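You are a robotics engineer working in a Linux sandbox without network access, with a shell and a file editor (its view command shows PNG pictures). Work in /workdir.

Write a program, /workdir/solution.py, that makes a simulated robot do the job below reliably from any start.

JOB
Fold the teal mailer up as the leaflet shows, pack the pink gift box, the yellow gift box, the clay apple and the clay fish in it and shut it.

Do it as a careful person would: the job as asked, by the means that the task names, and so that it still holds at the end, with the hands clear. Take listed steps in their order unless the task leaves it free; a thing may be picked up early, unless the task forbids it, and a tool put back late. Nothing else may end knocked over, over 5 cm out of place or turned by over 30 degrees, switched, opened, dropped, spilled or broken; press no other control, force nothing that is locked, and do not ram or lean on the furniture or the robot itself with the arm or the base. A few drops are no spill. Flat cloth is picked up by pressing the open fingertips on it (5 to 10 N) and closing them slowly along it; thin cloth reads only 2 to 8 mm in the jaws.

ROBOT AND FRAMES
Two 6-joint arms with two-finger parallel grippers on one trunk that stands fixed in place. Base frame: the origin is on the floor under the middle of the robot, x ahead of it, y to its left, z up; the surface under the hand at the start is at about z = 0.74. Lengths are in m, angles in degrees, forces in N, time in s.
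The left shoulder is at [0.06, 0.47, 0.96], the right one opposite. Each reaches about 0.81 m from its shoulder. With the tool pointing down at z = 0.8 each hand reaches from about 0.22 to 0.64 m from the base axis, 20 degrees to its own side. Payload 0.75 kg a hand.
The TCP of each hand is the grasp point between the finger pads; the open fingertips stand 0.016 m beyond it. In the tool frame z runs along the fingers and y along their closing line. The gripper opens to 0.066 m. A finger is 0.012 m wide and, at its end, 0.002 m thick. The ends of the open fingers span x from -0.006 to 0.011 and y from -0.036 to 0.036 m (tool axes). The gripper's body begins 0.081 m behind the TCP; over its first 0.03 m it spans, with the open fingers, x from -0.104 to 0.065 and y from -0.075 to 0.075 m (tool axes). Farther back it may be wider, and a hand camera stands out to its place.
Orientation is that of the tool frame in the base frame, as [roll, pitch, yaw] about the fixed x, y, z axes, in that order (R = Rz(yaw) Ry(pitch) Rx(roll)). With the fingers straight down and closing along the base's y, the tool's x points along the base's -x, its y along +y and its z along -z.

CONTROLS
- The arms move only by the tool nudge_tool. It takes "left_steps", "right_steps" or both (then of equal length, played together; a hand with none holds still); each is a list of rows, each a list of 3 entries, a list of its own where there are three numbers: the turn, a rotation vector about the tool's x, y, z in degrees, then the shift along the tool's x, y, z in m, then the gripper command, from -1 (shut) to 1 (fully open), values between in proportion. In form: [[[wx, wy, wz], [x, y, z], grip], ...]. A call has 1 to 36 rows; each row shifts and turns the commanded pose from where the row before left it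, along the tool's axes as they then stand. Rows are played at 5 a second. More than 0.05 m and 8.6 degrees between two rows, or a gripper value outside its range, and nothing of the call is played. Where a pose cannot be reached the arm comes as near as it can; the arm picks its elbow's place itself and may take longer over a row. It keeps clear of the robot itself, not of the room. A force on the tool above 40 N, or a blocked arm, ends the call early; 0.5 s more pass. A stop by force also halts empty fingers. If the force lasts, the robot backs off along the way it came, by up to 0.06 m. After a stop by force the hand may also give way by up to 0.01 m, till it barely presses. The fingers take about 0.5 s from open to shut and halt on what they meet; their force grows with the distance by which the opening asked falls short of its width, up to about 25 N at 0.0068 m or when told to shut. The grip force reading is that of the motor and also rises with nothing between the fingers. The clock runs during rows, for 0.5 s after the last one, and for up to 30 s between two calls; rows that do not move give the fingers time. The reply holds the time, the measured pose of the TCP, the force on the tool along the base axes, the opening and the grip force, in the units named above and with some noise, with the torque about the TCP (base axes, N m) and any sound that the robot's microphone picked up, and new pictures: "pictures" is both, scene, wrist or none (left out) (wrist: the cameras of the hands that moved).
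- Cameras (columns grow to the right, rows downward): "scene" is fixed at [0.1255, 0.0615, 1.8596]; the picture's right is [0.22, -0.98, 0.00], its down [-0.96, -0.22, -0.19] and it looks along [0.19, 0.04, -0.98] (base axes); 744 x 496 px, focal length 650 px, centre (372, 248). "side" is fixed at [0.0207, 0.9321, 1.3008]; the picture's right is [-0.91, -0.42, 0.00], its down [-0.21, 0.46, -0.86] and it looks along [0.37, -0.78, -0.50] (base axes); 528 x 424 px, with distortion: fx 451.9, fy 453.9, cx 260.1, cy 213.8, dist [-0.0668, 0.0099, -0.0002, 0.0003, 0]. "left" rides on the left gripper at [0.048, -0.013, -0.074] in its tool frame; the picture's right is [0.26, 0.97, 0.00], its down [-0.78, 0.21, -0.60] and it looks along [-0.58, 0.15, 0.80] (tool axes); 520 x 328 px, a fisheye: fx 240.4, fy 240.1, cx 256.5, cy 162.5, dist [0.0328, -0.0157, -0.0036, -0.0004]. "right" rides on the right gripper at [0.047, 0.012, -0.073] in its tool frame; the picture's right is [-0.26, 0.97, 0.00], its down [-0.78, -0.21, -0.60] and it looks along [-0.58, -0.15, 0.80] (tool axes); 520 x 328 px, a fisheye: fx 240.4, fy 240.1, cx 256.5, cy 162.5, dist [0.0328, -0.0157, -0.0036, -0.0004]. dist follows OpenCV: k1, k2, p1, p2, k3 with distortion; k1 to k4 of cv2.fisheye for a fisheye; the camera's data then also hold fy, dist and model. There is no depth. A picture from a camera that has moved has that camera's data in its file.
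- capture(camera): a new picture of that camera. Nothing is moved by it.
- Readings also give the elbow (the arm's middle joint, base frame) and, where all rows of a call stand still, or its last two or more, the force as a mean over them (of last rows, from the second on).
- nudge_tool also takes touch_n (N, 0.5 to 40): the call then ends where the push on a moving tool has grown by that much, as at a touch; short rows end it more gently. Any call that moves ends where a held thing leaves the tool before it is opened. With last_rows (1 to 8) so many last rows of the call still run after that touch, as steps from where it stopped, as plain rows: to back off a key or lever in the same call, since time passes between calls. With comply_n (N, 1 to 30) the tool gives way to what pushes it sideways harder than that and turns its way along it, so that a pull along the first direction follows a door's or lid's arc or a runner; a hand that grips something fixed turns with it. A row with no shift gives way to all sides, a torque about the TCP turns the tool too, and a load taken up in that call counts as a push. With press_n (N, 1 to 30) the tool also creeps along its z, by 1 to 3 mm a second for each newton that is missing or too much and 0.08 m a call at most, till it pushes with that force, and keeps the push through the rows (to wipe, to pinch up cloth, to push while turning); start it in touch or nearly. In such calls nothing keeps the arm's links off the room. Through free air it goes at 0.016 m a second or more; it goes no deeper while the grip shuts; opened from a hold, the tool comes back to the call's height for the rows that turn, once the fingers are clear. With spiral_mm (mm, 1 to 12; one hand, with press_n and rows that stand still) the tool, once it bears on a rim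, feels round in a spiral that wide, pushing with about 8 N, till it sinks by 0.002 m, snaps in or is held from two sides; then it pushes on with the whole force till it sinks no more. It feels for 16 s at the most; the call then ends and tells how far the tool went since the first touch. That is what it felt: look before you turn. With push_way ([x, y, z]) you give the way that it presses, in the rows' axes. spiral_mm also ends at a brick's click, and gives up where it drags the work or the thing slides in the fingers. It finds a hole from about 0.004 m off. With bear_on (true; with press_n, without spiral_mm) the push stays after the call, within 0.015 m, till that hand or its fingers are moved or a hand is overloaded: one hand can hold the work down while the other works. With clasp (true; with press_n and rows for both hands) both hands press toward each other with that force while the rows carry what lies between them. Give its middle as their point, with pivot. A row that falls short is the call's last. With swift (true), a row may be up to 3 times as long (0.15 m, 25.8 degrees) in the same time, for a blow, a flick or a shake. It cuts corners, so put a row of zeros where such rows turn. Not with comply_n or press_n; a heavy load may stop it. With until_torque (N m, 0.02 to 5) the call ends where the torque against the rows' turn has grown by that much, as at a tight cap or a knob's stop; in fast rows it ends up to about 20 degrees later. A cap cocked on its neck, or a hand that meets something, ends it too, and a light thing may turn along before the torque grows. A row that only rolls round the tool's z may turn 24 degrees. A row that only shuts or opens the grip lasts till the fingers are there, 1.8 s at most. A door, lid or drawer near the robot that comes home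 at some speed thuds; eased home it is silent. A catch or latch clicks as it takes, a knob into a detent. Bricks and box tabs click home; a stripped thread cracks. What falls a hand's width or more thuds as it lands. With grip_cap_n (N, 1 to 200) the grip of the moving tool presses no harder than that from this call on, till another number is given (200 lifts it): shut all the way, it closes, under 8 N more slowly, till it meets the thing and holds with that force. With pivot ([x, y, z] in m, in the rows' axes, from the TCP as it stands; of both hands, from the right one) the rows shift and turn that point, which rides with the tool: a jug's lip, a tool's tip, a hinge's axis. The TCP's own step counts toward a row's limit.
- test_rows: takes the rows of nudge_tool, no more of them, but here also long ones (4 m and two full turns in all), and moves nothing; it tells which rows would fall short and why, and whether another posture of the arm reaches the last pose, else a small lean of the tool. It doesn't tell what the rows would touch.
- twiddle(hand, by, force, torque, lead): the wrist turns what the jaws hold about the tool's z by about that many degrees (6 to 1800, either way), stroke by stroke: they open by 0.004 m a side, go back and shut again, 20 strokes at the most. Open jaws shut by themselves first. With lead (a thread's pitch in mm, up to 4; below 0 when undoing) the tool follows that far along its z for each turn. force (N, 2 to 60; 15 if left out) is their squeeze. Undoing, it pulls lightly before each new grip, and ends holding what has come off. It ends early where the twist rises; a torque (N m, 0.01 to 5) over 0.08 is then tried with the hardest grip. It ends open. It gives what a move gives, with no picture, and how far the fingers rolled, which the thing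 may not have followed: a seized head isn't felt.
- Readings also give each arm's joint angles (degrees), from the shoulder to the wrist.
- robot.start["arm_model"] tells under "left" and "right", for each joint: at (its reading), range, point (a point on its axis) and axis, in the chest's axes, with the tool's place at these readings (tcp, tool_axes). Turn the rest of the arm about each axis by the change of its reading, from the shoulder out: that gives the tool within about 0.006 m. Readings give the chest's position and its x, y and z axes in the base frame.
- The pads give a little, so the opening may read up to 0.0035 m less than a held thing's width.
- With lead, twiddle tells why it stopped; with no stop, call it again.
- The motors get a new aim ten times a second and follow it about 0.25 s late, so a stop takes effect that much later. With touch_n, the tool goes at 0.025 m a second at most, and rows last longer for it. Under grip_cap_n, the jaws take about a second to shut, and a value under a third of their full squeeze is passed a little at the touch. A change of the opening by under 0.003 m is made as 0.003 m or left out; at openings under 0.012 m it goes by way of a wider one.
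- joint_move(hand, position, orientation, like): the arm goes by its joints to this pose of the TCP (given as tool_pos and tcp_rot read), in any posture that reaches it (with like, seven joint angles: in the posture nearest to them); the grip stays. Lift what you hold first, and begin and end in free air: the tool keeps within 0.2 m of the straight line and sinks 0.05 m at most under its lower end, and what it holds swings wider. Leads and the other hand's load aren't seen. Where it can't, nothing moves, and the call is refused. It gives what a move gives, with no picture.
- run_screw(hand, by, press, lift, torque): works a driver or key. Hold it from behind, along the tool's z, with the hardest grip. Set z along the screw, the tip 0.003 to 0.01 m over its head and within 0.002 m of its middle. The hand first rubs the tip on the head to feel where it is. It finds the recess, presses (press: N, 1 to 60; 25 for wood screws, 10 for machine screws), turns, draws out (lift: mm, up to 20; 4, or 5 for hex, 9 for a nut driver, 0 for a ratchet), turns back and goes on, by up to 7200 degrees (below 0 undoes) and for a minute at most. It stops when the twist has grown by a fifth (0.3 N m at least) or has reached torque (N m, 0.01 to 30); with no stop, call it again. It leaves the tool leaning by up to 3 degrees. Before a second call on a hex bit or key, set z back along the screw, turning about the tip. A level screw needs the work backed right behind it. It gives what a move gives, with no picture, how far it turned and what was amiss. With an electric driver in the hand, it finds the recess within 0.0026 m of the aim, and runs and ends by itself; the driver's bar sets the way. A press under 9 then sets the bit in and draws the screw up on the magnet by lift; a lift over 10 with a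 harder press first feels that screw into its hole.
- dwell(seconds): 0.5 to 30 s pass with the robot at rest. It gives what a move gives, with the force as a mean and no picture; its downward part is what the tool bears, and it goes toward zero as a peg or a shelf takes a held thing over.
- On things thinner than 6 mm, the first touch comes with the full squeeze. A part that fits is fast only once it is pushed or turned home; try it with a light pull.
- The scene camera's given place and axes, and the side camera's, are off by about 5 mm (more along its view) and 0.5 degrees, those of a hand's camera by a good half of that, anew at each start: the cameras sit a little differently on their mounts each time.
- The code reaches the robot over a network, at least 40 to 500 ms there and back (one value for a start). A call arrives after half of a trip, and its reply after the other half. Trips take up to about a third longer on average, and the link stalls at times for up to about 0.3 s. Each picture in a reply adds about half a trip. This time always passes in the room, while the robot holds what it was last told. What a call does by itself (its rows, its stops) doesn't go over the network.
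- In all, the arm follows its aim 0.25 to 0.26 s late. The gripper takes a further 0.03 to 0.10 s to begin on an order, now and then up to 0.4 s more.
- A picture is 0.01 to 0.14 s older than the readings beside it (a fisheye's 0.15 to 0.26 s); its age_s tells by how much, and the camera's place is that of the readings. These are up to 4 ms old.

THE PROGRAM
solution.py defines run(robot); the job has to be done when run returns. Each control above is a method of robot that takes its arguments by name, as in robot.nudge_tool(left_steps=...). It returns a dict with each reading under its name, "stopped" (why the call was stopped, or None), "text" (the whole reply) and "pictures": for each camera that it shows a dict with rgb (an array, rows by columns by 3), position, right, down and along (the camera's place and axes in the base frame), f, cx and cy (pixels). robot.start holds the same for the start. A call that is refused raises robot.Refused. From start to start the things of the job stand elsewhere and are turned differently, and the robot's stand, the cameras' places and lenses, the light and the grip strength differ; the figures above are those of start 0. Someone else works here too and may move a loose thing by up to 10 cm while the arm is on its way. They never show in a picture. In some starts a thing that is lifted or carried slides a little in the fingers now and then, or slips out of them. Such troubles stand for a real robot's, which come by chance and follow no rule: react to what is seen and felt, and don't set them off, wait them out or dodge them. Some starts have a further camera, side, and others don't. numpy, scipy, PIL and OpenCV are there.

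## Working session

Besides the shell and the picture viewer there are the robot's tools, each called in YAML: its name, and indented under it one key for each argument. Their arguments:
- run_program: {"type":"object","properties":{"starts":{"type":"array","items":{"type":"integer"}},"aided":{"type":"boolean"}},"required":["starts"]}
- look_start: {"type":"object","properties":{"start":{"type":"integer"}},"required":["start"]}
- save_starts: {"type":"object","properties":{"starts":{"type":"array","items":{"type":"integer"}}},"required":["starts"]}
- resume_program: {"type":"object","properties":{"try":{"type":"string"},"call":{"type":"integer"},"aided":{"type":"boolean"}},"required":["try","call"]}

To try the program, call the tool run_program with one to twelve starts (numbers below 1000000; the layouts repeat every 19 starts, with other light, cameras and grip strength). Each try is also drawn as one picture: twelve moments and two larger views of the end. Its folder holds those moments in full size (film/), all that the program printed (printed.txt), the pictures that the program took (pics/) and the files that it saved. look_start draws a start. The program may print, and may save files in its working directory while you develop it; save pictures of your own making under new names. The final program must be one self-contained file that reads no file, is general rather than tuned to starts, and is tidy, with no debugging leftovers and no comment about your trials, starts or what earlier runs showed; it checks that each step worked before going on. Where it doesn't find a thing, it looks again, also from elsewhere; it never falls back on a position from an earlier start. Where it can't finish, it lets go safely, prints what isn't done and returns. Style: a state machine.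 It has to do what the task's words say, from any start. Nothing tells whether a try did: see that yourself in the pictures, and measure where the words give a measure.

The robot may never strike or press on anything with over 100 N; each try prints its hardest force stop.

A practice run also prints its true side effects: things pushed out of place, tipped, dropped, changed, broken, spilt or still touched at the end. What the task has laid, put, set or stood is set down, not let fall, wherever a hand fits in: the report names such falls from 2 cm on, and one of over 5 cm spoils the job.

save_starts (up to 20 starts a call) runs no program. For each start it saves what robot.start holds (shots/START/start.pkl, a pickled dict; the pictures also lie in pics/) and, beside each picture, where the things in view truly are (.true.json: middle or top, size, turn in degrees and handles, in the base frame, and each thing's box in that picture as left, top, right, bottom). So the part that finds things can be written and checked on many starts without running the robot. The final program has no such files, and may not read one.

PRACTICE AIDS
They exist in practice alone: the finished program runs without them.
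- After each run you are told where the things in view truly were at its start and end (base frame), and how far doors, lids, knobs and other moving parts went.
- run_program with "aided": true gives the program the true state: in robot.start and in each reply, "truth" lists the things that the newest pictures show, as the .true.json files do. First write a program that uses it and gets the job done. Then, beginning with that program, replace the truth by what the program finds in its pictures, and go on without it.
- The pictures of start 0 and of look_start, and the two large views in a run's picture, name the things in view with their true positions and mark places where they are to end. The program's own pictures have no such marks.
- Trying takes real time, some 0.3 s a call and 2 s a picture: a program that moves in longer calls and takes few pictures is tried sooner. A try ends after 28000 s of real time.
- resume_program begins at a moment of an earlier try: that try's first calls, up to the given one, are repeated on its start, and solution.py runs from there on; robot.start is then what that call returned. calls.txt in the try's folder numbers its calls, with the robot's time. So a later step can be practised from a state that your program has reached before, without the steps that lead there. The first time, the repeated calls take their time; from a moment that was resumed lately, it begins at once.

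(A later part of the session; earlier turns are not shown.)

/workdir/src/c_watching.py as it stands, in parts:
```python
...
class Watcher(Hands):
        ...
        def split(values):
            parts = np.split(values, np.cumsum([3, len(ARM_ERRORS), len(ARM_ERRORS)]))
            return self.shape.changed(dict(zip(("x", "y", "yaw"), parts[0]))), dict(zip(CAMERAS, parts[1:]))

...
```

```bash
cd /workdir && cat > t27.py <<'E'
"""per source line: mean and spread of the position error and the largest force, over the runs given"""
import sys,re,glob,numpy as np,collections
D=collections.OrderedDict()
for pat in sys.argv[1:]:
  for f in sorted(glob.glob('/workdir/runs/%s*/log.txt'%pat)):
    last=None;k=0
    for l in open(f):
        w=l.split()
        if len(w)<3 or not w[0].isdigit() or ':' not in w[1]: continue
        k=k+1 if w[1]==last else 0; last=w[1]
        if 'STOPPED' in l: continue
        for h,p,e,F in re.findall(r'([RL])\[([^]]*)\] e\[([^]]*)\] F\[([^]]*)\]',l):
            D.setdefault((w[1],k),[]).append(eval(e)+(np.linalg.norm(eval(F)),))
for k,v in D.items():
    v=np.array(v)
    if len(v)>3 and (np.abs(v[:,:3]).max()>11 or v[:,3].max()>30): print(k[0],k[1],len(v),'e',v[:,:3].mean(0).round().astype(int),'sd',v[:,:3].std(0).round().astype(int),'max',np.abs(v[:,:3]).max(0).astype(int),'F%.0f/%.0f'%(v[:,3].mean(),v[:,3].max()))
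A=np.vstack([v for k,v in D.items() if k[0].startswith(('hold_wall:10','hover'))]); print(A.mean(0).round(1),A.std(0).round(1))
E
python3 t27.py 082; python3 t27.py 081 | tail -1; grep -a "slip_under:15[0-9] R\[[0-9]*,[12]" runs/082*/log.txt | grep -av " L\[" | cut -c10-100; grep -a "slip_under:2.*\[-*1[0-9][0-9]," runs/082*/log.txt | cut -c10-100
```

```text
slide_blan:193 0 32 e [4 0 1] sd [8 7 1] max [19 14  5] F11/17
crease_lid:142 0 7 e [-2 -5 -5] sd [9 5 1] max [23 17  7] F9/15
crease_fro:157 0 6 e [10  4 -4] sd [2 1 0] max [13  5  5] F4/6
lift_lid:168 0 6 e [10  5 -3] sd [1 1 0] max [12  7  4] F7/14
release_wa:110 0 54 e [0 1 0] sd [2 2 4] max [ 6  4 14] F4/9
bend_side:270 0 12 e [ 3 -4  5] sd [4 1 5] max [ 9  5 12] F14/20
[-0.1 -0.3 -0.8  5.4] [1.7 1.7 1.4 6. ]
[ 0.4 -0.  -3.9  5.5] [2.5 1.8 2.  6.3]
start0/log.txt:96 slip_under:151 R[97,187,27] e[4,0,-2] F[1,0,-1] w66  
start0/log.txt:114 slip_under:151 R[97,189,29] e[4,2,-1] F[0,0,-1] w66  
start10/log.txt:99 slip_under:151 R[100,187,26] e[7,0,-3] F[3,-5,0] w66  
start10/log.txt:117 slip_under:151 R[100,188,28] e[7,1,-2] F[2,-4,-1] w66  
start3/log.txt:96 slip_under:151 R[101,191,28] e[8,4,-1] F[2,-4,0] w66  
start3/log.txt:114 slip_under:151 R[102,191,30] e[9,4,0] F[3,-8,1] w66  
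start6/log.txt:108 slip_under:151 R[100,189,27] e[7,2,-2] F[0,8,-2] w66  
start6/log.txt:126 slip_under:151 R[98,189,27] e[5,2,-3] F[1,-2,-1] w66  
start7/log.txt:118 slip_under:151 R[97,187,28] e[4,0,-1] F[1,-4,0] w66  
start7/log.txt:136 slip_under:151 R[99,187,27] e[6,0,-3] F[2,-5,-1] w66  
start8/log.txt:138 slip_under:151 R[98,189,28] e[6,2,-1] F[1,-4,0] w66  
start8/log.txt:156 slip_under:151 R[100,190,28] e[7,3,-1] F[0,1,-1] w66  
start0/log.txt:227 slip_under:246 L[-177,0,27] e[-5,3,-2] F[-3,0,-2] w64  
start0/log.txt:311 slip_under:246 R[174,-2,27] e[3,1,-2] F[-1,0,-2] w64  
start10/log.txt:230 slip_under:246 L[-176,-2,26] e[-5,1,-3] F[0,-1,-3] w66  
start10/log.txt:319 slip_under:246 R[172,-2,29] e[1,1,0] F[0,0,-2] w64  
start3/log.txt:227 slip_under:246 L[-177,1,27] e[-5,4,-2] F[-2,1,-3] w66  
start3/log.txt:311 slip_under:246 R[172,-3,29] e[0,0,0] F[2,-3,-1] w64  
start6/log.txt:239 slip_under:246 L[-177,0,28] e[-5,3,-1] F[-4,-2,0] w66  
start6/log.txt:327 slip_under:246 R[172,-3,29] e[0,0,0] F[0,-1,-1] w64  
start7/log.txt:249 slip_under:246 L[-181,6,26] e[-10,9,-3] F[-4,3,-1] w65  
start7/log.txt:337 slip_under:246 R[172,0,30] e[0,3,1] F[-2,3,-3] w64  
start8/log.txt:269 slip_under:246 L[-177,-1,26] e[-6,2,-3] F[-1,1,-3] w64  
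start8/log.txt:357 slip_under:246 R[172,-3,29] e[1,0,0] F[0,-1,-2] w64  
```

```bash
cd /workdir && grep -aE "crease_lid:(139|140|141|142|143|145)|TRUE" runs/082_start8/log.txt | sed -n 2,30p | grep -av "^[0-9]* crease_lid:1[34][09] L" | head -22 | cut -c1-150; echo; grep -aE "crease_lid:(141|142|143)" runs/082_start[0367]/log.txt runs/082_start10/log.txt | cut -c10-120; grep -a -A1 "LOOK crease_lid" runs/082_start0/log.txt; grep -a -A1 "LOOK slide" runs/082_start0/log.txt | head -2
```

```text
      TRUE M[386, -101, 742] y-88 t0  t=211
100 crease_lid:139 R[105,193,80] e[1,0,3] F[2,-9,1] w66  
102 crease_lid:140 R[105,194,8] e[1,1,2] F[0,1,2] w66 L[6,-22,14] e[1,-2,-1] F[1,0,-1] w49  
105 crease_lid:141 R[103,185,7] e[2,1,1] F[3,9,3] w66 L[7,-21,6] e[0,0,0] F[-1,-3,22] w49  
106 crease_lid:142 R[78,143,88] e[-23,-17,-4] F[0,-2,0] w66  
107 crease_lid:143 R[107,195,116] e[-1,-2,-2] F[0,-2,-2] w66 L[7,-21,6] e[0,0,0] F[2,2,18] w49  
109 crease_lid:145 R[234,84,151] e[-1,-1,1] F[0,-8,-1] w66 L[-235,84,149] e[0,-1,-1] F[-1,1,-1] w65  
112 crease_lid:145 R[239,-27,181] e[-1,3,1] F[1,8,-2] w66 L[-240,-30,181] e[0,0,1] F[1,2,-1] w65  
115 LOOK crease_lid:145 384 -101 -88.3 L=5 mis0.00 
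      TRUE M[386, -101, 742] y-88 t0 rw=1 t=255
117 crease_lid:139 R[106,192,76] e[2,-1,-1] F[2,-8,-1] w66  
119 crease_lid:140 R[105,194,8] e[1,1,1] F[-2,10,4] w66 L[6,-19,17] e[1,1,2] F[4,4,0] w51  
122 crease_lid:141 R[100,184,8] e[-1,0,1] F[4,10,5] w66 L[6,-20,7] e[-1,0,0] F[3,0,22] w51  
123 crease_lid:142 R[100,155,85] e[-1,-5,-7] F[3,6,-1] w66  
124 crease_lid:143 R[107,195,113] e[0,-2,-5] F[1,-3,-3] w66 L[5,-21,7] e[-1,-1,0] F[-2,-3,19] w51  
126 crease_lid:145 R[233,85,150] e[-2,0,0] F[-1,-3,-1] w66 L[-235,85,149] e[0,0,-1] F[1,5,0] w66  
129 crease_lid:145 R[240,-29,180] e[0,1,0] F[1,3,0] w66 L[-240,-29,181] e[0,1,1] F[1,4,-1] w66  
132 LOOK crease_lid:145 382 -99 -88.5 L=8 mis0.00 
      TRUE M[384, -98, 742] y-88 t0 rw=2 t=300
      TRUE M[383, -94, 742] y-87 t0 rw=2 t=349
      TRUE M[382, -92, 741] y-87 t0 rw=9 t=391
      TRUE M[399, 3, 742] y-87 t0  t=419

start0/log.txt:71 crease_lid:141 R[105,187,8] e[4,3,1] F[2,13,2] w66 L[9,-20,10] e[0,0,0] F[2,-1,25] w50  
start0/log.txt:72 crease_lid:142 R[105,158,89] e[3,-2,-3] F[4,8,2] w66  
start0/log.txt:73 crease_lid:143 R[108,194,113] e[0,-3,-5] F[-2,3,-2] w66 L[9,-20,10] e[0,-1,0] F[0,1,19] w50  
start3/log.txt:80 crease_lid:141 R[104,186,9] e[2,2,3] F[4,4,0] w66 L[7,-22,6] e[0,0,0] F[-1,-3,26] w51  
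start3/log.txt:81 crease_lid:142 R[103,159,88] e[2,-1,-4] F[2,13,1] w66  
start3/log.txt:82 crease_lid:143 R[105,196,112] e[-2,0,-7] F[-3,6,-1] w66 L[7,-22,7] e[-1,-1,0] F[7,5,18] w51  
start6/log.txt:92 crease_lid:141 R[103,185,7] e[1,1,0] F[4,4,3] w66 L[7,-17,9] e[0,0,0] F[7,0,21] w49  
start6/log.txt:93 crease_lid:142 R[102,157,85] e[1,-3,-7] F[1,15,1] w66  
start6/log.txt:94 crease_lid:143 R[107,194,112] e[0,-2,-7] F[-3,7,-2] w66 L[6,-18,9] e[-1,-1,0] F[-1,-1,21] w49
start7/log.txt:102 crease_lid:141 R[102,186,7] e[1,1,1] F[4,5,3] w66 L[6,-19,6] e[0,0,0] F[8,3,21] w50  
start7/log.txt:103 crease_lid:142 R[103,155,87] e[1,-5,-5] F[5,5,1] w66  
start7/log.txt:104 crease_lid:143 R[105,193,110] e[-2,-4,-8] F[-1,3,-3] w66 L[5,-21,6] e[-2,-2,0] F[-1,-1,20] w
start10/log.txt:83 crease_lid:141 R[104,187,8] e[3,2,1] F[4,8,3] w66 L[4,-17,6] e[-1,0,0] F[-5,-9,25] w51  
start10/log.txt:84 crease_lid:142 R[104,158,87] e[3,-2,-5] F[2,8,2] w66  
start10/log.txt:85 crease_lid:143 R[107,193,114] e[0,-4,-4] F[2,-3,-1] w66 L[3,-17,6] e[-1,-1,0] F[-2,-2,23] w5
81 LOOK crease_lid:145 382 -81 -96.0 L=7 mis0.00 
      TRUE M[380, -84, 741] y-96 t0 rw=3 t=196
64 LOOK slide_blan:196 381 -80 -95.9  mis0.00 
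      TRUE M[380, -83, 742] y-96 t0  t=148
```

```bash
cd /workdir && wc -l src/* && cat src/a_geometry.py src/b_motion.py
```

```text
  163 src/a_geometry.py
  233 src/b_motion.py
  246 src/c_seeing.py
  147 src/c_watching.py
  198 src/d_carrying.py
  359 src/e_folding.py
  132 src/f_closing.py
  126 src/g_job.py
 1604 total
"""Folds the teal mailer, packs four things into it and shuts it.

Lengths are in mm, angles in degrees unless said otherwise, forces in N. The mailer's frame lies on the
table under the middle of its base: u runs along the long side to the right, v toward the lid, z up.
"""
import re
from collections import Counter, namedtuple
from contextlib import suppress
from itertools import product

import cv2
import numpy as np
from scipy.spatial.transform import Rotation

TABLE = 740.0
UP = np.array([0.0, 0.0, 1.0])


class Trouble(Exception):
    """A step did not work and cannot be put right."""


class Stopped(Exception):
    """A move was cut short."""


# ---------------------------------------------------------------- geometry

def vec(*values):
    return np.array(values, float)


def unit(v):
    return np.asarray(v, float) / np.linalg.norm(v)


def cosd(angle):
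    return np.cos(np.radians(angle))


def sind(angle):
    return np.sin(np.radians(angle))


def wrap(angle, period=360.0):
    return (angle + period / 2) % period - period / 2


def heading(angle):
    return vec(cosd(angle), sind(angle), 0)


def bearing(v):
    return float(np.degrees(np.arctan2(v[1], v[0])))


def turn(rotation_vector):
    """The matrix of a rotation vector given in degrees."""
    return cv2.Rodrigues(np.radians(np.asarray(rotation_vector, float)))[0]


def turn_vector(matrix):
    return Rotation.from_matrix(matrix).as_rotvec(degrees=True)


def to_front(angle):
    """Tips a hand over toward the front of the mailer, or turns the back wall up."""
    return turn([angle, 0, 0])


def about_y(angle):
    return turn([0, angle, 0])


def about_z(angle):
    return turn([0, 0, angle])


class Frame:
    """A rigid placement: calling it takes local points to the outer frame."""

    def __init__(self, origin=(0, 0, 0), axes=np.eye(3)):
        self.origin, self.axes = np.array(origin, float), np.array(axes, float)

    @classmethod
    def on_table(cls, x, y, yaw):
        return cls((x, y, TABLE), about_z(yaw))

    @property
    def yaw(self):
        return bearing(self.axes[:, 0])

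    def __call__(self, points):
        return np.asarray(points, float) @ self.axes.T + self.origin

    def local(self, points):
        return (np.asarray(points, float) - self.origin) @ self.axes

    def __matmul__(self, inner):
        return Frame(self(inner.origin), self.axes @ inner.axes)

    def inverse(self):
        return Frame(self.local([0, 0, 0]), self.axes.T)


# ---------------------------------------------------------------- the mailer

BOARD = 3.0
WALL_HINGE, LID_HINGE, TUCK_HINGE = 59.0, 118.2, 233.2
EAR_HINGE, WING_HINGE = 90.0, 82.0
OUTER_HINGE, TOP_HINGE, INNER_HINGE, INNER_END, TAB_END = 93.2, 152.2, 159.1, 215.7, 218.8
EAR_END = 144.0
SIDES = {1: "right", -1: "left"}
ENDS = {-1: "front", 1: "back"}

Panel = namedtuple("Panel", "parent hinge outward outline")


def mailer_panels():
    """The panels of the flat blank, parents first: each turns up about a line through `hinge`."""
    def both_ways(half):
        return half + [(-u, v) for u, v in reversed(half)]

    def panel(parent, hinge, outward, outline, su=1, sv=1):
        flip = vec(su, sv, 1)
        points = np.array([(u, v, BOARD / 2) for u, v in outline]) * flip
        if cv2.contourArea(points[:, :2].astype(np.float32), oriented=True) < 0:
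            points = points[::-1]
        return Panel(parent, vec(*hinge, BOARD / 2) * flip, vec(*outward, 0) * flip, points)

    panels = {"base": panel(None, (0, 0), (0, 0), both_ways([(OUTER_HINGE, -WALL_HINGE), (OUTER_HINGE, WALL_HINGE)]))}
    for end, name in ENDS.items():
        top = 117.5 if end < 0 else LID_HINGE
        panels[name] = panel("base", (0, WALL_HINGE), (0, 1), both_ways([(90, WALL_HINGE), (90, top)]), sv=end)
    panels["lid"] = panel("back", (0, LID_HINGE), (0, 1), both_ways([(82.5, LID_HINGE), (82.5, TUCK_HINGE)]))
    panels["tuck"] = panel("lid", (0, TUCK_HINGE), (0, 1),
                           both_ways([(77, TUCK_HINGE), (77, 266), (75, 275), (67, 283.5), (57, 285.8)]))
    for s, side in SIDES.items():
        for end, name in ENDS.items():
            panels[f"{side} {name} ear"] = panel(name, (EAR_HINGE, 0), (1, 0), [
                (90, 62), (EAR_END, 64), (EAR_END, 99.5), (120, 113.5), (90, 116)], s, end)
        panels[f"{side} outer"] = panel("base", (OUTER_HINGE, 0), (1, 0), [
            (OUTER_HINGE, -60), (TOP_HINGE, -60), (TOP_HINGE, 60), (OUTER_HINGE, 60)], s)
        panels[f"{side} top"] = panel(f"{side} outer", (TOP_HINGE, 0), (1, 0), [
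            (TOP_HINGE, -56), (INNER_HINGE, -56), (INNER_HINGE, 56), (TOP_HINGE, 56)], s)
        panels[f"{side} inner"] = panel(f"{side} top", (INNER_HINGE, 0), (1, 0), [
            (INNER_HINGE, -56), (INNER_END, -53), (INNER_END, 53), (INNER_HINGE, 56)], s)
        panels[f"{side} wing"] = panel("lid", (WING_HINGE, 0), (1, 0), [
            (82, 121), (102, 129.7), (114, 140.6), (124, 155.4), (132, 169.6), (132, 208.6), (82, 225.7)], s)
    return panels


PANELS = mailer_panels()


def panel_frames(folds):
    """For each panel, the placement that takes its flat coordinates to the mailer's frame."""
    frames = {"base": Frame()}
    for name, panel in PANELS.items():
        if panel.parent:
            axes = turn(np.cross(panel.outward, UP) * folds.get(name, 0.0))
            frames[name] = frames[panel.parent] @ Frame(panel.hinge - axes @ panel.hinge, axes)
    return frames
# ---------------------------------------------------------------- arms

TIP = vec(2.5, 0, 16)                    # the middle of the fingertips, from the TCP
FULL_OPENING = 66.0
OPEN, SHUT = 1.0, -1.0
JOINTS = [0, 1, 3, 4, 5, 6]              # the readings that belong to real joints
PLAY = vec(0.07, 0.8, 0.33, 0.35, 0.35, 0.22)       # how far friction holds a joint behind its aim
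WEIGHT = vec(0, 9, 2, 0, 2.5, 0)                    # each joint sags as under this weight at the fingertips
STIFFNESS = vec(72, 270, 260, 90, 150, 10) * 1000   # N mm per radian
NEUTRAL = vec(0, 0, 0, 0, 90, 0)                    # of two wrist postures, the one nearer to this is taken

Way = namedtuple("Way", "tip axes grip push", defaults=(None, None, None, None))
Way.__doc__ = "A pose of the fingertips, a grip and the force to press with; None keeps what was."


def opening(width):
    return 2 * width / FULL_OPENING - 1


def tool(camera_side, lean=0.0, toward=0.0):
    """Tool axes: fingers down, the big camera block toward `camera_side`, then leaned to point `toward`."""
    x = -heading(camera_side)
    return turn(np.cross(heading(toward), UP) * lean) @ np.column_stack([x, np.cross(-UP, x), -UP])


class Arm:
    """One arm: its kinematics, what its readings are off by, and what it was last told."""

    def __init__(self, side, start):
        self.side, self.name = side, SIDES[side]
        model = start["arm_model"][self.name]
        points = np.array(model["point"])[JOINTS] * 1000 + np.array(start["chest position"]) * 1000
        self.shoulder = points[1].round(0)
        self.upper_arm, self.forearm, self.hand = vec(60, 0, 300), 300.0, 200.0
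        self.range = np.array(model["range"], float)[JOINTS]
        self.offsets, self.shift, self.trim = np.zeros(6), np.zeros(3), np.zeros(6)
        self.grip, self.push = OPEN, np.zeros(3)
        self.read(start)
        self.relax()
        self.command = self.reading

    def chain(self, q):
        """The TCP's frame, and a point on and the direction of each joint's axis."""
        s = self.side
        waist = about_z(s * q[0])
        upper = waist @ about_y(q[1])
        fore = upper @ about_y(q[2])
        rolled = fore @ about_z(s * q[3])
        axes = rolled @ about_y(q[4]) @ about_z(s * q[5])
        elbow = self.shoulder + upper @ self.upper_arm
        wrist = elbow + fore[:, 2] * self.forearm
        points = np.array([self.shoulder, self.shoulder, elbow, wrist, wrist, wrist])
        lines = np.array([s * UP, waist[:, 1], waist[:, 1], s * fore[:, 2], rolled[:, 1], s * axes[:, 2]])
        return Frame(wrist + axes[:, 2] * self.hand, axes), points, lines

    def tip_at(self, q):
        return Frame(self.shift) @ self.chain(q)[0] @ Frame(TIP)

    def solve(self, tcp, near):
        """The joint angles nearest to `near` that give this TCP frame, ranges aside; None if it is too far."""
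        reach = tcp.origin - tcp.axes[:, 2] * self.hand - self.shoulder
        span, upper = np.linalg.norm(reach), np.linalg.norm(self.upper_arm)
        if span >= upper + self.forearm:
            return None
        slope = bearing([reach[2], np.hypot(*reach[:2])])
        bends = [np.degrees(np.arccos((a * a + span * span - b * b) / (2 * a * span)))
                 for a, b in ((upper, self.forearm), (self.forearm, upper))]
        q1 = slope - bends[0] - bearing(self.upper_arm[::-2])
        q2 = slope + bends[1] - q1
        w = (about_z(bearing(reach)) @ about_y(q1 + q2)).T @ tcp.axes
        roll, spin = self.side * bearing(w[:, 2]), self.side * bearing([-w[2, 0], w[2, 1]])
        pitch = np.degrees(np.arccos(np.clip(w[2, 2], -1, 1)))
        options = [vec(self.side * bearing(reach), q1, q2, wrap(roll + k), sign * pitch, wrap(spin + k))
                   for k, sign in ((0, 1), (180, -1))]
        return min(options, key=lambda q: np.abs(q - near)[3:5].sum())

    def joints_for(self, tip, axes, near):
        """The true joint angles for a pose of the fingertips; None if the arm cannot take it."""
        q = self.solve(Frame(tip - axes @ TIP - self.shift, axes), near)
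        if q is None or np.any(np.abs(q - self.offsets - self.range.mean(1)) > np.ptp(self.range, axis=1) / 2 - 1.5):
            return None
        return q

    def at_height(self, q, height):
        """These joint angles, changed so that the fingertips have a height, if a small change does that."""
        tips = self.tip_at(q)
        level = self.joints_for(vec(*tips.origin[:2], height), tips.axes, q)
        return level if level is not None and np.abs(level - q).max() < 20 else q

    def read(self, reply):
        axes = Rotation.from_euler("xyz", reply[self.name + "_tcp_rot"], degrees=True).as_matrix()
        self.reading = Frame(np.array(reply[self.name + "_tool_pos"]) * 1000, axes)
        self.joints = np.array(reply[self.name + "_joint angles"])[JOINTS]
        if abs(self.joints[4]) > 10:
            finer = self.solve(self.reading, self.joints)
            if finer is not None and np.abs(finer - self.joints).max() < 1:
                self.joints = finer
        self.force = np.array(reply[self.name + "_force"])
        self.width = reply[self.name + "_grip_width"] * 1000

    def relax(self):
        """Lets the next move begin from where the arm stands, without a push."""
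        self.aim, self.push = self.joints + self.offsets, np.zeros(3)

    @property
    def pose(self):
        """Where the fingertips truly are."""
        return self.tip_at(self.joints + self.offsets)

    @property
    def goal(self):
        """Where the fingertips are meant to be."""
        return self.tip_at(self.aim)

    def command_for(self, q, moving, push):
        """The TCP frame to ask for so that the soft joints come to `q` and the tips press with `push`."""
        tcp, points, lines = self.chain(q)
        levers = np.cross(lines, tcp(TIP) - points)
        give = np.degrees((levers @ push + levers[:, 2] * WEIGHT) / STIFFNESS)
        asked = q - self.offsets + self.trim + PLAY * moving + give
        return self.chain(np.clip(asked, self.range[:, 0] + 0.2, self.range[:, 1] - 0.2))[0]

    def learn(self):
        """After a move through free air, trims later commands by a part of what the joints fell short."""
        self.trim = self.trim + 0.35 * np.clip(self.aim - self.offsets - self.joints, -1, 1)


class Hands:
    """Moves both arms along fingertip paths and takes the pictures."""

    def __init__(self, robot):
        self.robot = robot
        self.arms = {side: Arm(side, robot.start) for side in SIDES}
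        self.reply, self.clicks, self.adrift = robot.start, 0, False

    def take(self, reply):
        self.reply = reply
        self.clicks += str(reply.get("heard")).count("click")
        for arm in self.arms.values():
            arm.read(reply)

    def trace(self, frame, ways, step=30.0, swing=7.0, by_joints=False):
        """Rows of (joint angles, grip, push) for each side, the ways of both sides played together."""
        rows = {side: [(self.arms[side].aim, self.arms[side].grip, self.arms[side].push)] for side in ways}
        for i in range(max(map(len, ways.values()))):
            legs, count = {}, 1
            for side, path in ways.items():
                arm, way = self.arms[side], path[i] if i < len(path) else Way()
                q, grip, push = rows[side][-1]
                start = arm.tip_at(q)
                end = Frame(start.origin if way.tip is None else frame(way.tip),
                            start.axes if way.axes is None else frame.axes @ way.axes)
                twist = turn_vector(start.axes.T @ end.axes)
                last = arm.joints_for(end.origin, end.axes, NEUTRAL if by_joints else q)
                if last is None:
                    raise Stopped(f"the {arm.name} hand cannot reach {end.origin.round()}")
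                angle = np.abs(last - q)[3:].sum() if by_joints else np.linalg.norm(twist)
                count = max(count, int(np.ceil(max(np.linalg.norm(end.origin - start.origin) / step, angle / swing))))
                legs[side] = (q, last, start, end, twist, grip, grip if way.grip is None else way.grip,
                              push, push if way.push is None else frame.axes @ way.push)
            for side, (q, last, start, end, twist, grip0, grip1, push0, push1) in legs.items():
                for t in np.arange(1, count + 1) / count:
                    tip = start.origin + (end.origin - start.origin) * t
                    arm = self.arms[side]
                    now = arm.at_height(q + (last - q) * t, tip[2]) if by_joints else \
                        arm.joints_for(tip, start.axes @ turn(twist * t), rows[side][-1][0])
                    if now is None or np.abs(now - rows[side][-1][0]).max() > 60:
                        raise Stopped(f"the {arm.name} hand cannot pass {tip.round()}")
                    rows[side].append((now, grip0 + (grip1 - grip0) * t, push0 + (push1 - push0) * t))
        return rows

    def move(self, frame, ways, step=30.0, swing=7.0, by_joints=False, **options):
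        """Plays paths given in `frame` as {side: [Way, ...]}; returns whether they ran to their end.

        `by_joints` is for free air: the joints turn evenly, and the tips do not keep to a straight line.
        """
        rows = self.trace(frame, ways, step, swing, by_joints)
        commands = {}
        for side, path in rows.items():
            arm, moving = self.arms[side], np.zeros(6)
            commands[side] = []
            for (before, _, _), (q, grip, push) in zip(path, path[1:] + path[-1:]):
                moving = np.clip(moving + (q - before) / 0.15, -1, 1)
                commands[side].append((arm.command_for(q, moving, push), grip))
            commands[side].append((arm.command_for(q, 0, push), grip))
            arm.aim, arm.grip, arm.push = path[-1]
        done = self.play(commands, **options)
        for side in ways if done and by_joints else ():
            self.arms[side].learn()
        return done

    def play(self, commands, **options):
        """Sends TCP frames as rows, split where a row would be too long and into calls of 36 rows."""
        steps = {side: [] for side in commands}
        poses = {side: [self.arms[side].command] for side in commands}
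        for targets in zip(*commands.values()):
            legs = {side: (poses[side][-1], frame, turn_vector(poses[side][-1].axes.T @ frame.axes), grip)
                    for side, (frame, grip) in zip(commands, targets)}
            parts = 1 + int(max(max(np.linalg.norm(b.origin - a.origin) / 48, np.linalg.norm(twist) / 8.3)
                                for a, b, twist, _ in legs.values()))
            for side, (a, b, twist, grip) in legs.items():
                for _ in range(parts):
                    shift = (b.origin - a.origin) @ poses[side][-1].axes / parts
                    steps[side].append([(twist / parts).tolist(), (shift / 1000).tolist(), float(grip)])
                    poses[side].append(poses[side][-1] @ Frame(shift, turn(twist / parts)))
        for first in range(0, len(next(iter(steps.values()))), 36):
            rows = {SIDES[side] + "_steps": path[first:first + 36] for side, path in steps.items()}
            self.take(self.robot.nudge_tool(**rows, **options))
            short = re.search(r"out of reach\D*(\d+)", self.reply["text"])
            for side, path in poses.items():
                self.arms[side].command = path[min(first + (int(short[1]) if short else 36), len(path) - 1)]
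            if self.reply["stopped"]:
                for arm in self.arms.values():
                    arm.command = arm.reading
            if self.reply["stopped"] or short:
                self.adrift = True
                for side in commands:
                    self.arms[side].relax()
                return False
        return True

    def realign(self):
        """Rows count from a commanded pose that a stop leaves uncertain; a joint move sets it to the reading."""
        for arm in self.arms.values():
            self.take(self.robot.joint_move(
                hand=arm.name, position=(arm.command.origin / 1000).tolist(),
                orientation=Rotation.from_matrix(arm.command.axes).as_euler("xyz", degrees=True).tolist(),
                like=list(self.reply[arm.name + "_joint angles"])))
            arm.command = arm.reading
        self.adrift = False

    def wait(self, seconds):
        self.take(self.robot.dwell(seconds=seconds))
```

```bash
cd /workdir && cat src/f_closing.py src/g_job.py
```

```text
# ---------------------------------------------------------------- shutting

LEVEL = tool(0, 74, 180)                 # fingers nearly level, pointing in from the right and closing along v
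BACK_SET = 88.0                          # where the latched side walls hold the back wall
LID_LENGTH = TUCK_HINGE - LID_HINGE


def on_lid(lid, u, height, ahead):
    """A point `height` from the lid's hinge and `ahead` of its middle plane, toward the inside."""
    return panel_frames({"back": BACK_SET, "lid": lid})["lid"](vec(u, LID_HINGE + height, BOARD / 2 + ahead))


def along_lid(lid):
    return to_front(BACK_SET + lid - 90) @ LEVEL


class Closer(Folder):
    """The moves that fold the lid's flaps and shut it."""

    def bend_tuck(self, side):
        """Pinches the tuck flap from the side and turns it about its crease."""
        lid = self.folds["lid"]

        def flap(tuck, u, width):
            tip = on_lid(lid, u, LID_LENGTH + 30 * cosd(tuck), 30 * sind(tuck))
            return Way(tip, to_front(BACK_SET + lid + tuck - 90) @ tool(0, 90, 180), opening(width), NO_PUSH)

        tuck = self.folds["tuck"]
        self.aside(side, flap(tuck, 0, 60))
        self.act(side, [flap(tuck, 150, 60), flap(tuck, 42, 60)])
        self.squeeze(side, [flap(tuck, 42, width) for width in (45, 30, 15, 0, 0, 0)])
        self.squeeze(side, [flap(angle, 42, 0) for angle in np.linspace(tuck, 108, 9)[1:]])
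        self.wait(4)
        self.squeeze(side, [flap(angle, 42, 0) for angle in (90, 75, 62)])
        self.act(side, [flap(62, 42, 24), Way(), Way()])
        self.act(side, [flap(62, 150, 24), Way(ASIDE)])

    def flatten_wing(self, side):
        """Pushes one wing round with a finger, and pinches it flat against the lid."""
        lid = self.folds["lid"]

        def wing(angle, gap=2.5, force=4):
            give = np.interp(angle, (0, 15, 45, 90, 135, 150), (0, 13, 15, 11, 5, 3))
            ahead = 35 * sind(angle) - gap * cosd(angle) + give
            width = max(44 * (angle <= 90), ahead + 6)
            tip = on_lid(lid, WING_HINGE + 35 * cosd(angle) + gap * sind(angle), 45, ahead - width / 2)
            return Way(tip, along_lid(lid), opening(width), -force * vec(sind(angle), cosd(angle), 0))

        start = wing(0, 26, 0)
        self.aside(side, start)
        self.act(side, [start._replace(tip=start.tip + vec(50, 0, 0)), start])
        self.act(side, [wing(0, force=0), wing(15), wing(30), wing(45)], step=6)
        self.act(side, [wing(angle) for angle in (60, 75, 90)], step=6)
        self.squeeze(side, [wing(angle) for angle in (105, 120, 135)], step=5)
        self.squeeze(side, [wing(150, force=0), Way(on_lid(lid, 48, 47, 2), grip=SHUT)] + [Way()] * 3, step=5)
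        self.wait(10)

    def free_wing(self, side, lid):
        """Slides the fingers off a flattened wing."""
        self.act(side, [Way(on_lid(lid, 48, 47, 5), along_lid(lid), opening(22), NO_PUSH), Way(), Way()])
        self.act(side, [Way(on_lid(lid, 70, 49, 8), grip=opening(34)), Way(on_lid(lid, 100, 52, 8))], step=8)
        self.act(side, [Way(on_lid(lid, 150, 52, 8)), Way(ASIDE)])

    def tip_lid(self, side, far=48):
        """Swings the lid forward while it is pinched, bearing down on the mailer through it."""
        self.squeeze(side, [Way(on_lid(lid, 48, 47, 2), along_lid(lid), push=-7 * UP)
                            for lid in np.linspace(self.folds["lid"], far, 7)], step=6, swing=5)
        self.wait(5)
        self.squeeze(side, [Way(on_lid(lid, 48, 47, 2), along_lid(lid), push=-3 * UP) for lid in (40, 30)], step=6)

    def tuck_in(self, side):
        """Forks the lid's front edge, one fingertip on the lid and one on the tuck flap, and leads the flap in."""
        upright = tool(180, 16, 180)

        def fork(lid, tuck, reach=35, lift=0.0, down=0, back=0):
            tilt = BACK_SET + lid - 90
            down_lid, down_tuck = vec(0, sind(tilt), -cosd(tilt)), vec(0, -sind(tilt + tuck), cosd(tilt + tuck))
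            front = on_lid(lid, -42, LID_LENGTH, 0) + down_tuck * reach + to_front(-90) @ down_tuck * 2
            rear = on_lid(lid, -42, LID_LENGTH, -2)
            if tilt > (180 - tuck) / 2:
                rear = rear + down_lid * reach
            else:
                rear = rear + down_lid * max(0, (rear - front)[2]) / cosd(tilt)
                rear = vec(-42, rear[1] + 2, front[2])
            across, leaning = rear - front, tool(180, np.interp(lid, (25, 54), (25, 16)), 180)
            return Way((front + rear) / 2 + lift * UP, to_front(bearing(across[1:])) @ leaning,
                       opening(np.linalg.norm(across)), vec(0, back, -down))

        def press(lid, reach, lean, force):
            return finger_at(on_lid(lid, -42, LID_LENGTH - reach, -2), to_front(lean) @ upright, FULL_OPENING, 90,
                             -force * UP)

        def stop(gap, force=0, u=-62, z=40):
            return Way(vec(u, WALL_HINGE + 11 + gap, z), to_front(-22) @ tool(90, 50, 0), SHUT, vec(0, -force, 0))

        lid, tuck = self.folds["lid"], self.folds["tuck"]
        self.expected = {"lid": (20, 91, 93), "tuck": (40, 88, 110)}
        self.aside(side, fork(lid, tuck), stop(0))
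        self.act(side, [Way(ASIDE + 80 * UP), fork(lid, tuck, lift=30), fork(lid, tuck, lift=8)],
                 [stop(30, u=-200, z=100)])
        self.act(side, [fork(angle, tuck + 6, down=2) for angle in np.linspace(lid, 54, 5)], step=5)
        self.act(side, hold=[stop(24, u=-90, z=50), stop(12), stop(0), Way()], step=12)
        self.squeeze(side, [fork(54, angle, down=3, back=force) for angle, force in ((80, 2), (95, 4), (108, 4), (120, 4))],
                     [stop(0, force) for force in (2, 4, 4, 4)], step=4, swing=4)
        self.squeeze(side, [fork(angle, 120, down=4, back=4) for angle in (60, 66)], step=3)
        self.squeeze(side, [fork(74, 112, 25, down=4, back=2)], [stop(0, 2)], step=3)
        self.act(side, [press(75, 25, 15, 4), Way()], [stop(0)], step=4)
        self.act(side, [press(82, 28, 8, 5), press(92, 30, 0, 6)], step=4)
        self.act(side, [press(92, 30, 0, 12), Way(), Way()], [stop(20), stop(30, u=-200, z=100), Way(ASIDE * vec(-1, 1, 1))])
        self.wait(10)
        self.act(side, [Way(push=NO_PUSH), Way(vec(-20, -55, 110)), Way(ASIDE)])
        self.look()

    def fold_flaps(self, side):
        """Folds one wing in, and the tuck flap too if it is still flat; after the second wing, tips the lid."""
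        wing, other = (f"{SIDES[s]} wing" for s in (side, -side))
        self.expected = {wing: (0, 100, 130), "lid": (-25, self.folds["lid"], 50), "tuck": (0, 60, 100)}
        self.hold_wall(side)
        if self.folds["tuck"] < 35:
            self.bend_tuck(side)
        self.flatten_wing(side)
        if self.folds[other] < 60:
            self.free_wing(side, self.folds["lid"])
            self.leave_wall(side)
        else:
            self.expected["lid"] = (-25, 24, 60)
            self.release_wall(side)
            self.tip_lid(side)
            self.free_wing(side, 30)
        self.look()


# ---------------------------------------------------------------- the state machine

TRIES = {"slide_blank": 10, "park": 5, "pack": 5, "find_things": 10, "recover": 12}
SHUT_LID = 85.0


class Job(Closer):
    """What has been seen and felt decides the next state; each state ends by looking at what it has done."""

    def __init__(self, robot):
        super().__init__(robot)
        self.tries = Counter()

    def to_slide(self, place, twist):
        """Whether the blank still has to be slid to a place; the longer that takes, the less exact it need be."""
        slack = 1 + 0.25 * max(self.tries["slide_blank", place] - 3, 0)
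        return self.off(place, vec(10, 20) * slack, twist * slack)

    def next_state(self):
        if self.shape is None:
            return ("survey",)
        folds, loose = self.folds, [name for name in SLOTS if name not in self.packed]
        if any(name not in self.things for name in loose):
            return ("find_things",)
        for name in sorted(loose, key=lambda name: -abs(self.things[name].place[1])):
            at = self.things[name]
            in_the_way = len(self.latched) < 2 and abs(at.place[1]) < WORK_ZONE
            if in_the_way or self.easiest(name, packing_grasps(name), at) is None:
                return "park", name
        if folds["back"] < 15:
            if self.to_slide(NEAR_PLACE, 6):
                return "slide_blank", NEAR_PLACE
            if folds["lid"] + folds["back"] < 6:
                return ("crease_lid",)
            return ("crease_front",) if folds["front"] < 8 else ("lift_lid",)
        if folds["front"] < 55:
            return ("slide_blank", WORK_PLACE) if self.to_slide(WORK_PLACE, 4) else ("raise_front",)
        if folds["lid"] < 60 and self.off(WORK_PLACE, (22, 40), 12):
            return "fetch_back", 1 if self.mailer.origin[1] > 0 else -1
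        if folds["back"] < 60:
            return ("raise_back",)
        for side in SIDES:
            if side not in self.latched and min(folds[f"{SIDES[side]} {end} ear"] for end in ENDS.values()) < 60:
                return "fold_ears", side
        for side in (-1, 1):
            if side not in self.latched:
                if folds[f"{SIDES[side]} outer"] > 80:
                    return "seat_side", side
                if self.latched and folds["lid"] > 1:
                    return "open_lid", -side
                bent = folds[f"{SIDES[side]} top"] + folds[f"{SIDES[side]} inner"] > 45
                return "fold_side" if bent else "bend_side", side
        if loose:
            return "pack", loose[0]
        for side in SIDES:
            if folds[f"{SIDES[side]} wing"] < 60:
                return "fold_flaps", side
        if folds["lid"] < SHUT_LID:
            return "tuck_in", 1
        return None

    def survey(self):
        self.both(AHEAD, [LOOKOUTS[0]], by_joints=True)
        self.realign()
        self.shape = search(self.view("scene"), Shape(Frame.on_table(360, 0, -90), {}), range(-180, 180, 6), 250)
        if self.gauge() < 0.7:
            self.shape = None

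    def find_things(self):
        self.seek([name for name in SLOTS if name not in self.packed and name not in self.things])

    def withdraw(self):
        """Sets down what is still held, lets go, and draws both hands back along their fingers."""
        for arm in self.arms.values():
            arm.relax()
        if self.held and self.arms[side := hand_for(self.held)].width > THINGS[self.held].width - 14:
            below = vec(*self.arms[side].pose.origin[:2], GRIP_HEIGHT)
            with suppress(Stopped):
                self.move(GROUND, {side: [Way(below)]}, step=5, touch_n=10)
        self.held = None
        for arm in self.arms.values():
            arm.grip = max(arm.grip, opening(min(arm.width + 14, FULL_OPENING)))
        self.move(GROUND, {side: [Way()] * 4 for side in SIDES}, grip_cap_n=FULL_GRIP)
        for side, arm in self.arms.items():
            at = GROUND.inverse() @ arm.pose
            back = at.origin - at.axes[:, 2] * 70
            for tip in (back, vec(*back[:2], max(back[2], TRAVEL))) if at.origin[2] < 2 * TRAVEL else ():
                with suppress(Stopped):
                    self.move(GROUND, {side: [Way(tip)]}, step=15)

    def recover(self):
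        self.withdraw()
        if self.shape is not None:
            self.look()

    def undone(self):
        """The parts of the job that are left."""
        shut = self.shape is not None and self.folds["lid"] >= SHUT_LID
        return ["folding the mailer up"] * (len(self.latched) < 2) \
            + [f"packing the {name}" for name in SLOTS if name not in self.packed] + ["shutting it"] * (not shut)

    def run(self):
        state = self.next_state()
        while state:
            self.tries[state] += 1
            if self.tries[state] > TRIES.get(state[0], 3):
                raise Trouble(f"{state[0]} did not work")
            try:
                getattr(self, state[0])(*state[1:])
                state = self.next_state()
            except (Stopped, self.robot.Refused) as reason:
                print(f"{state[0]} was interrupted: {reason}")
                state = ("recover",)


def run(robot):
    job = Job(robot)
    try:
        job.run()
        print("The mailer is folded, packed and shut.")
    except Trouble as reason:
        with suppress(robot.Refused):
            job.withdraw()
        print(f"Gave up, as {reason}. Not done: {', '.join(job.undone())}.")
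```

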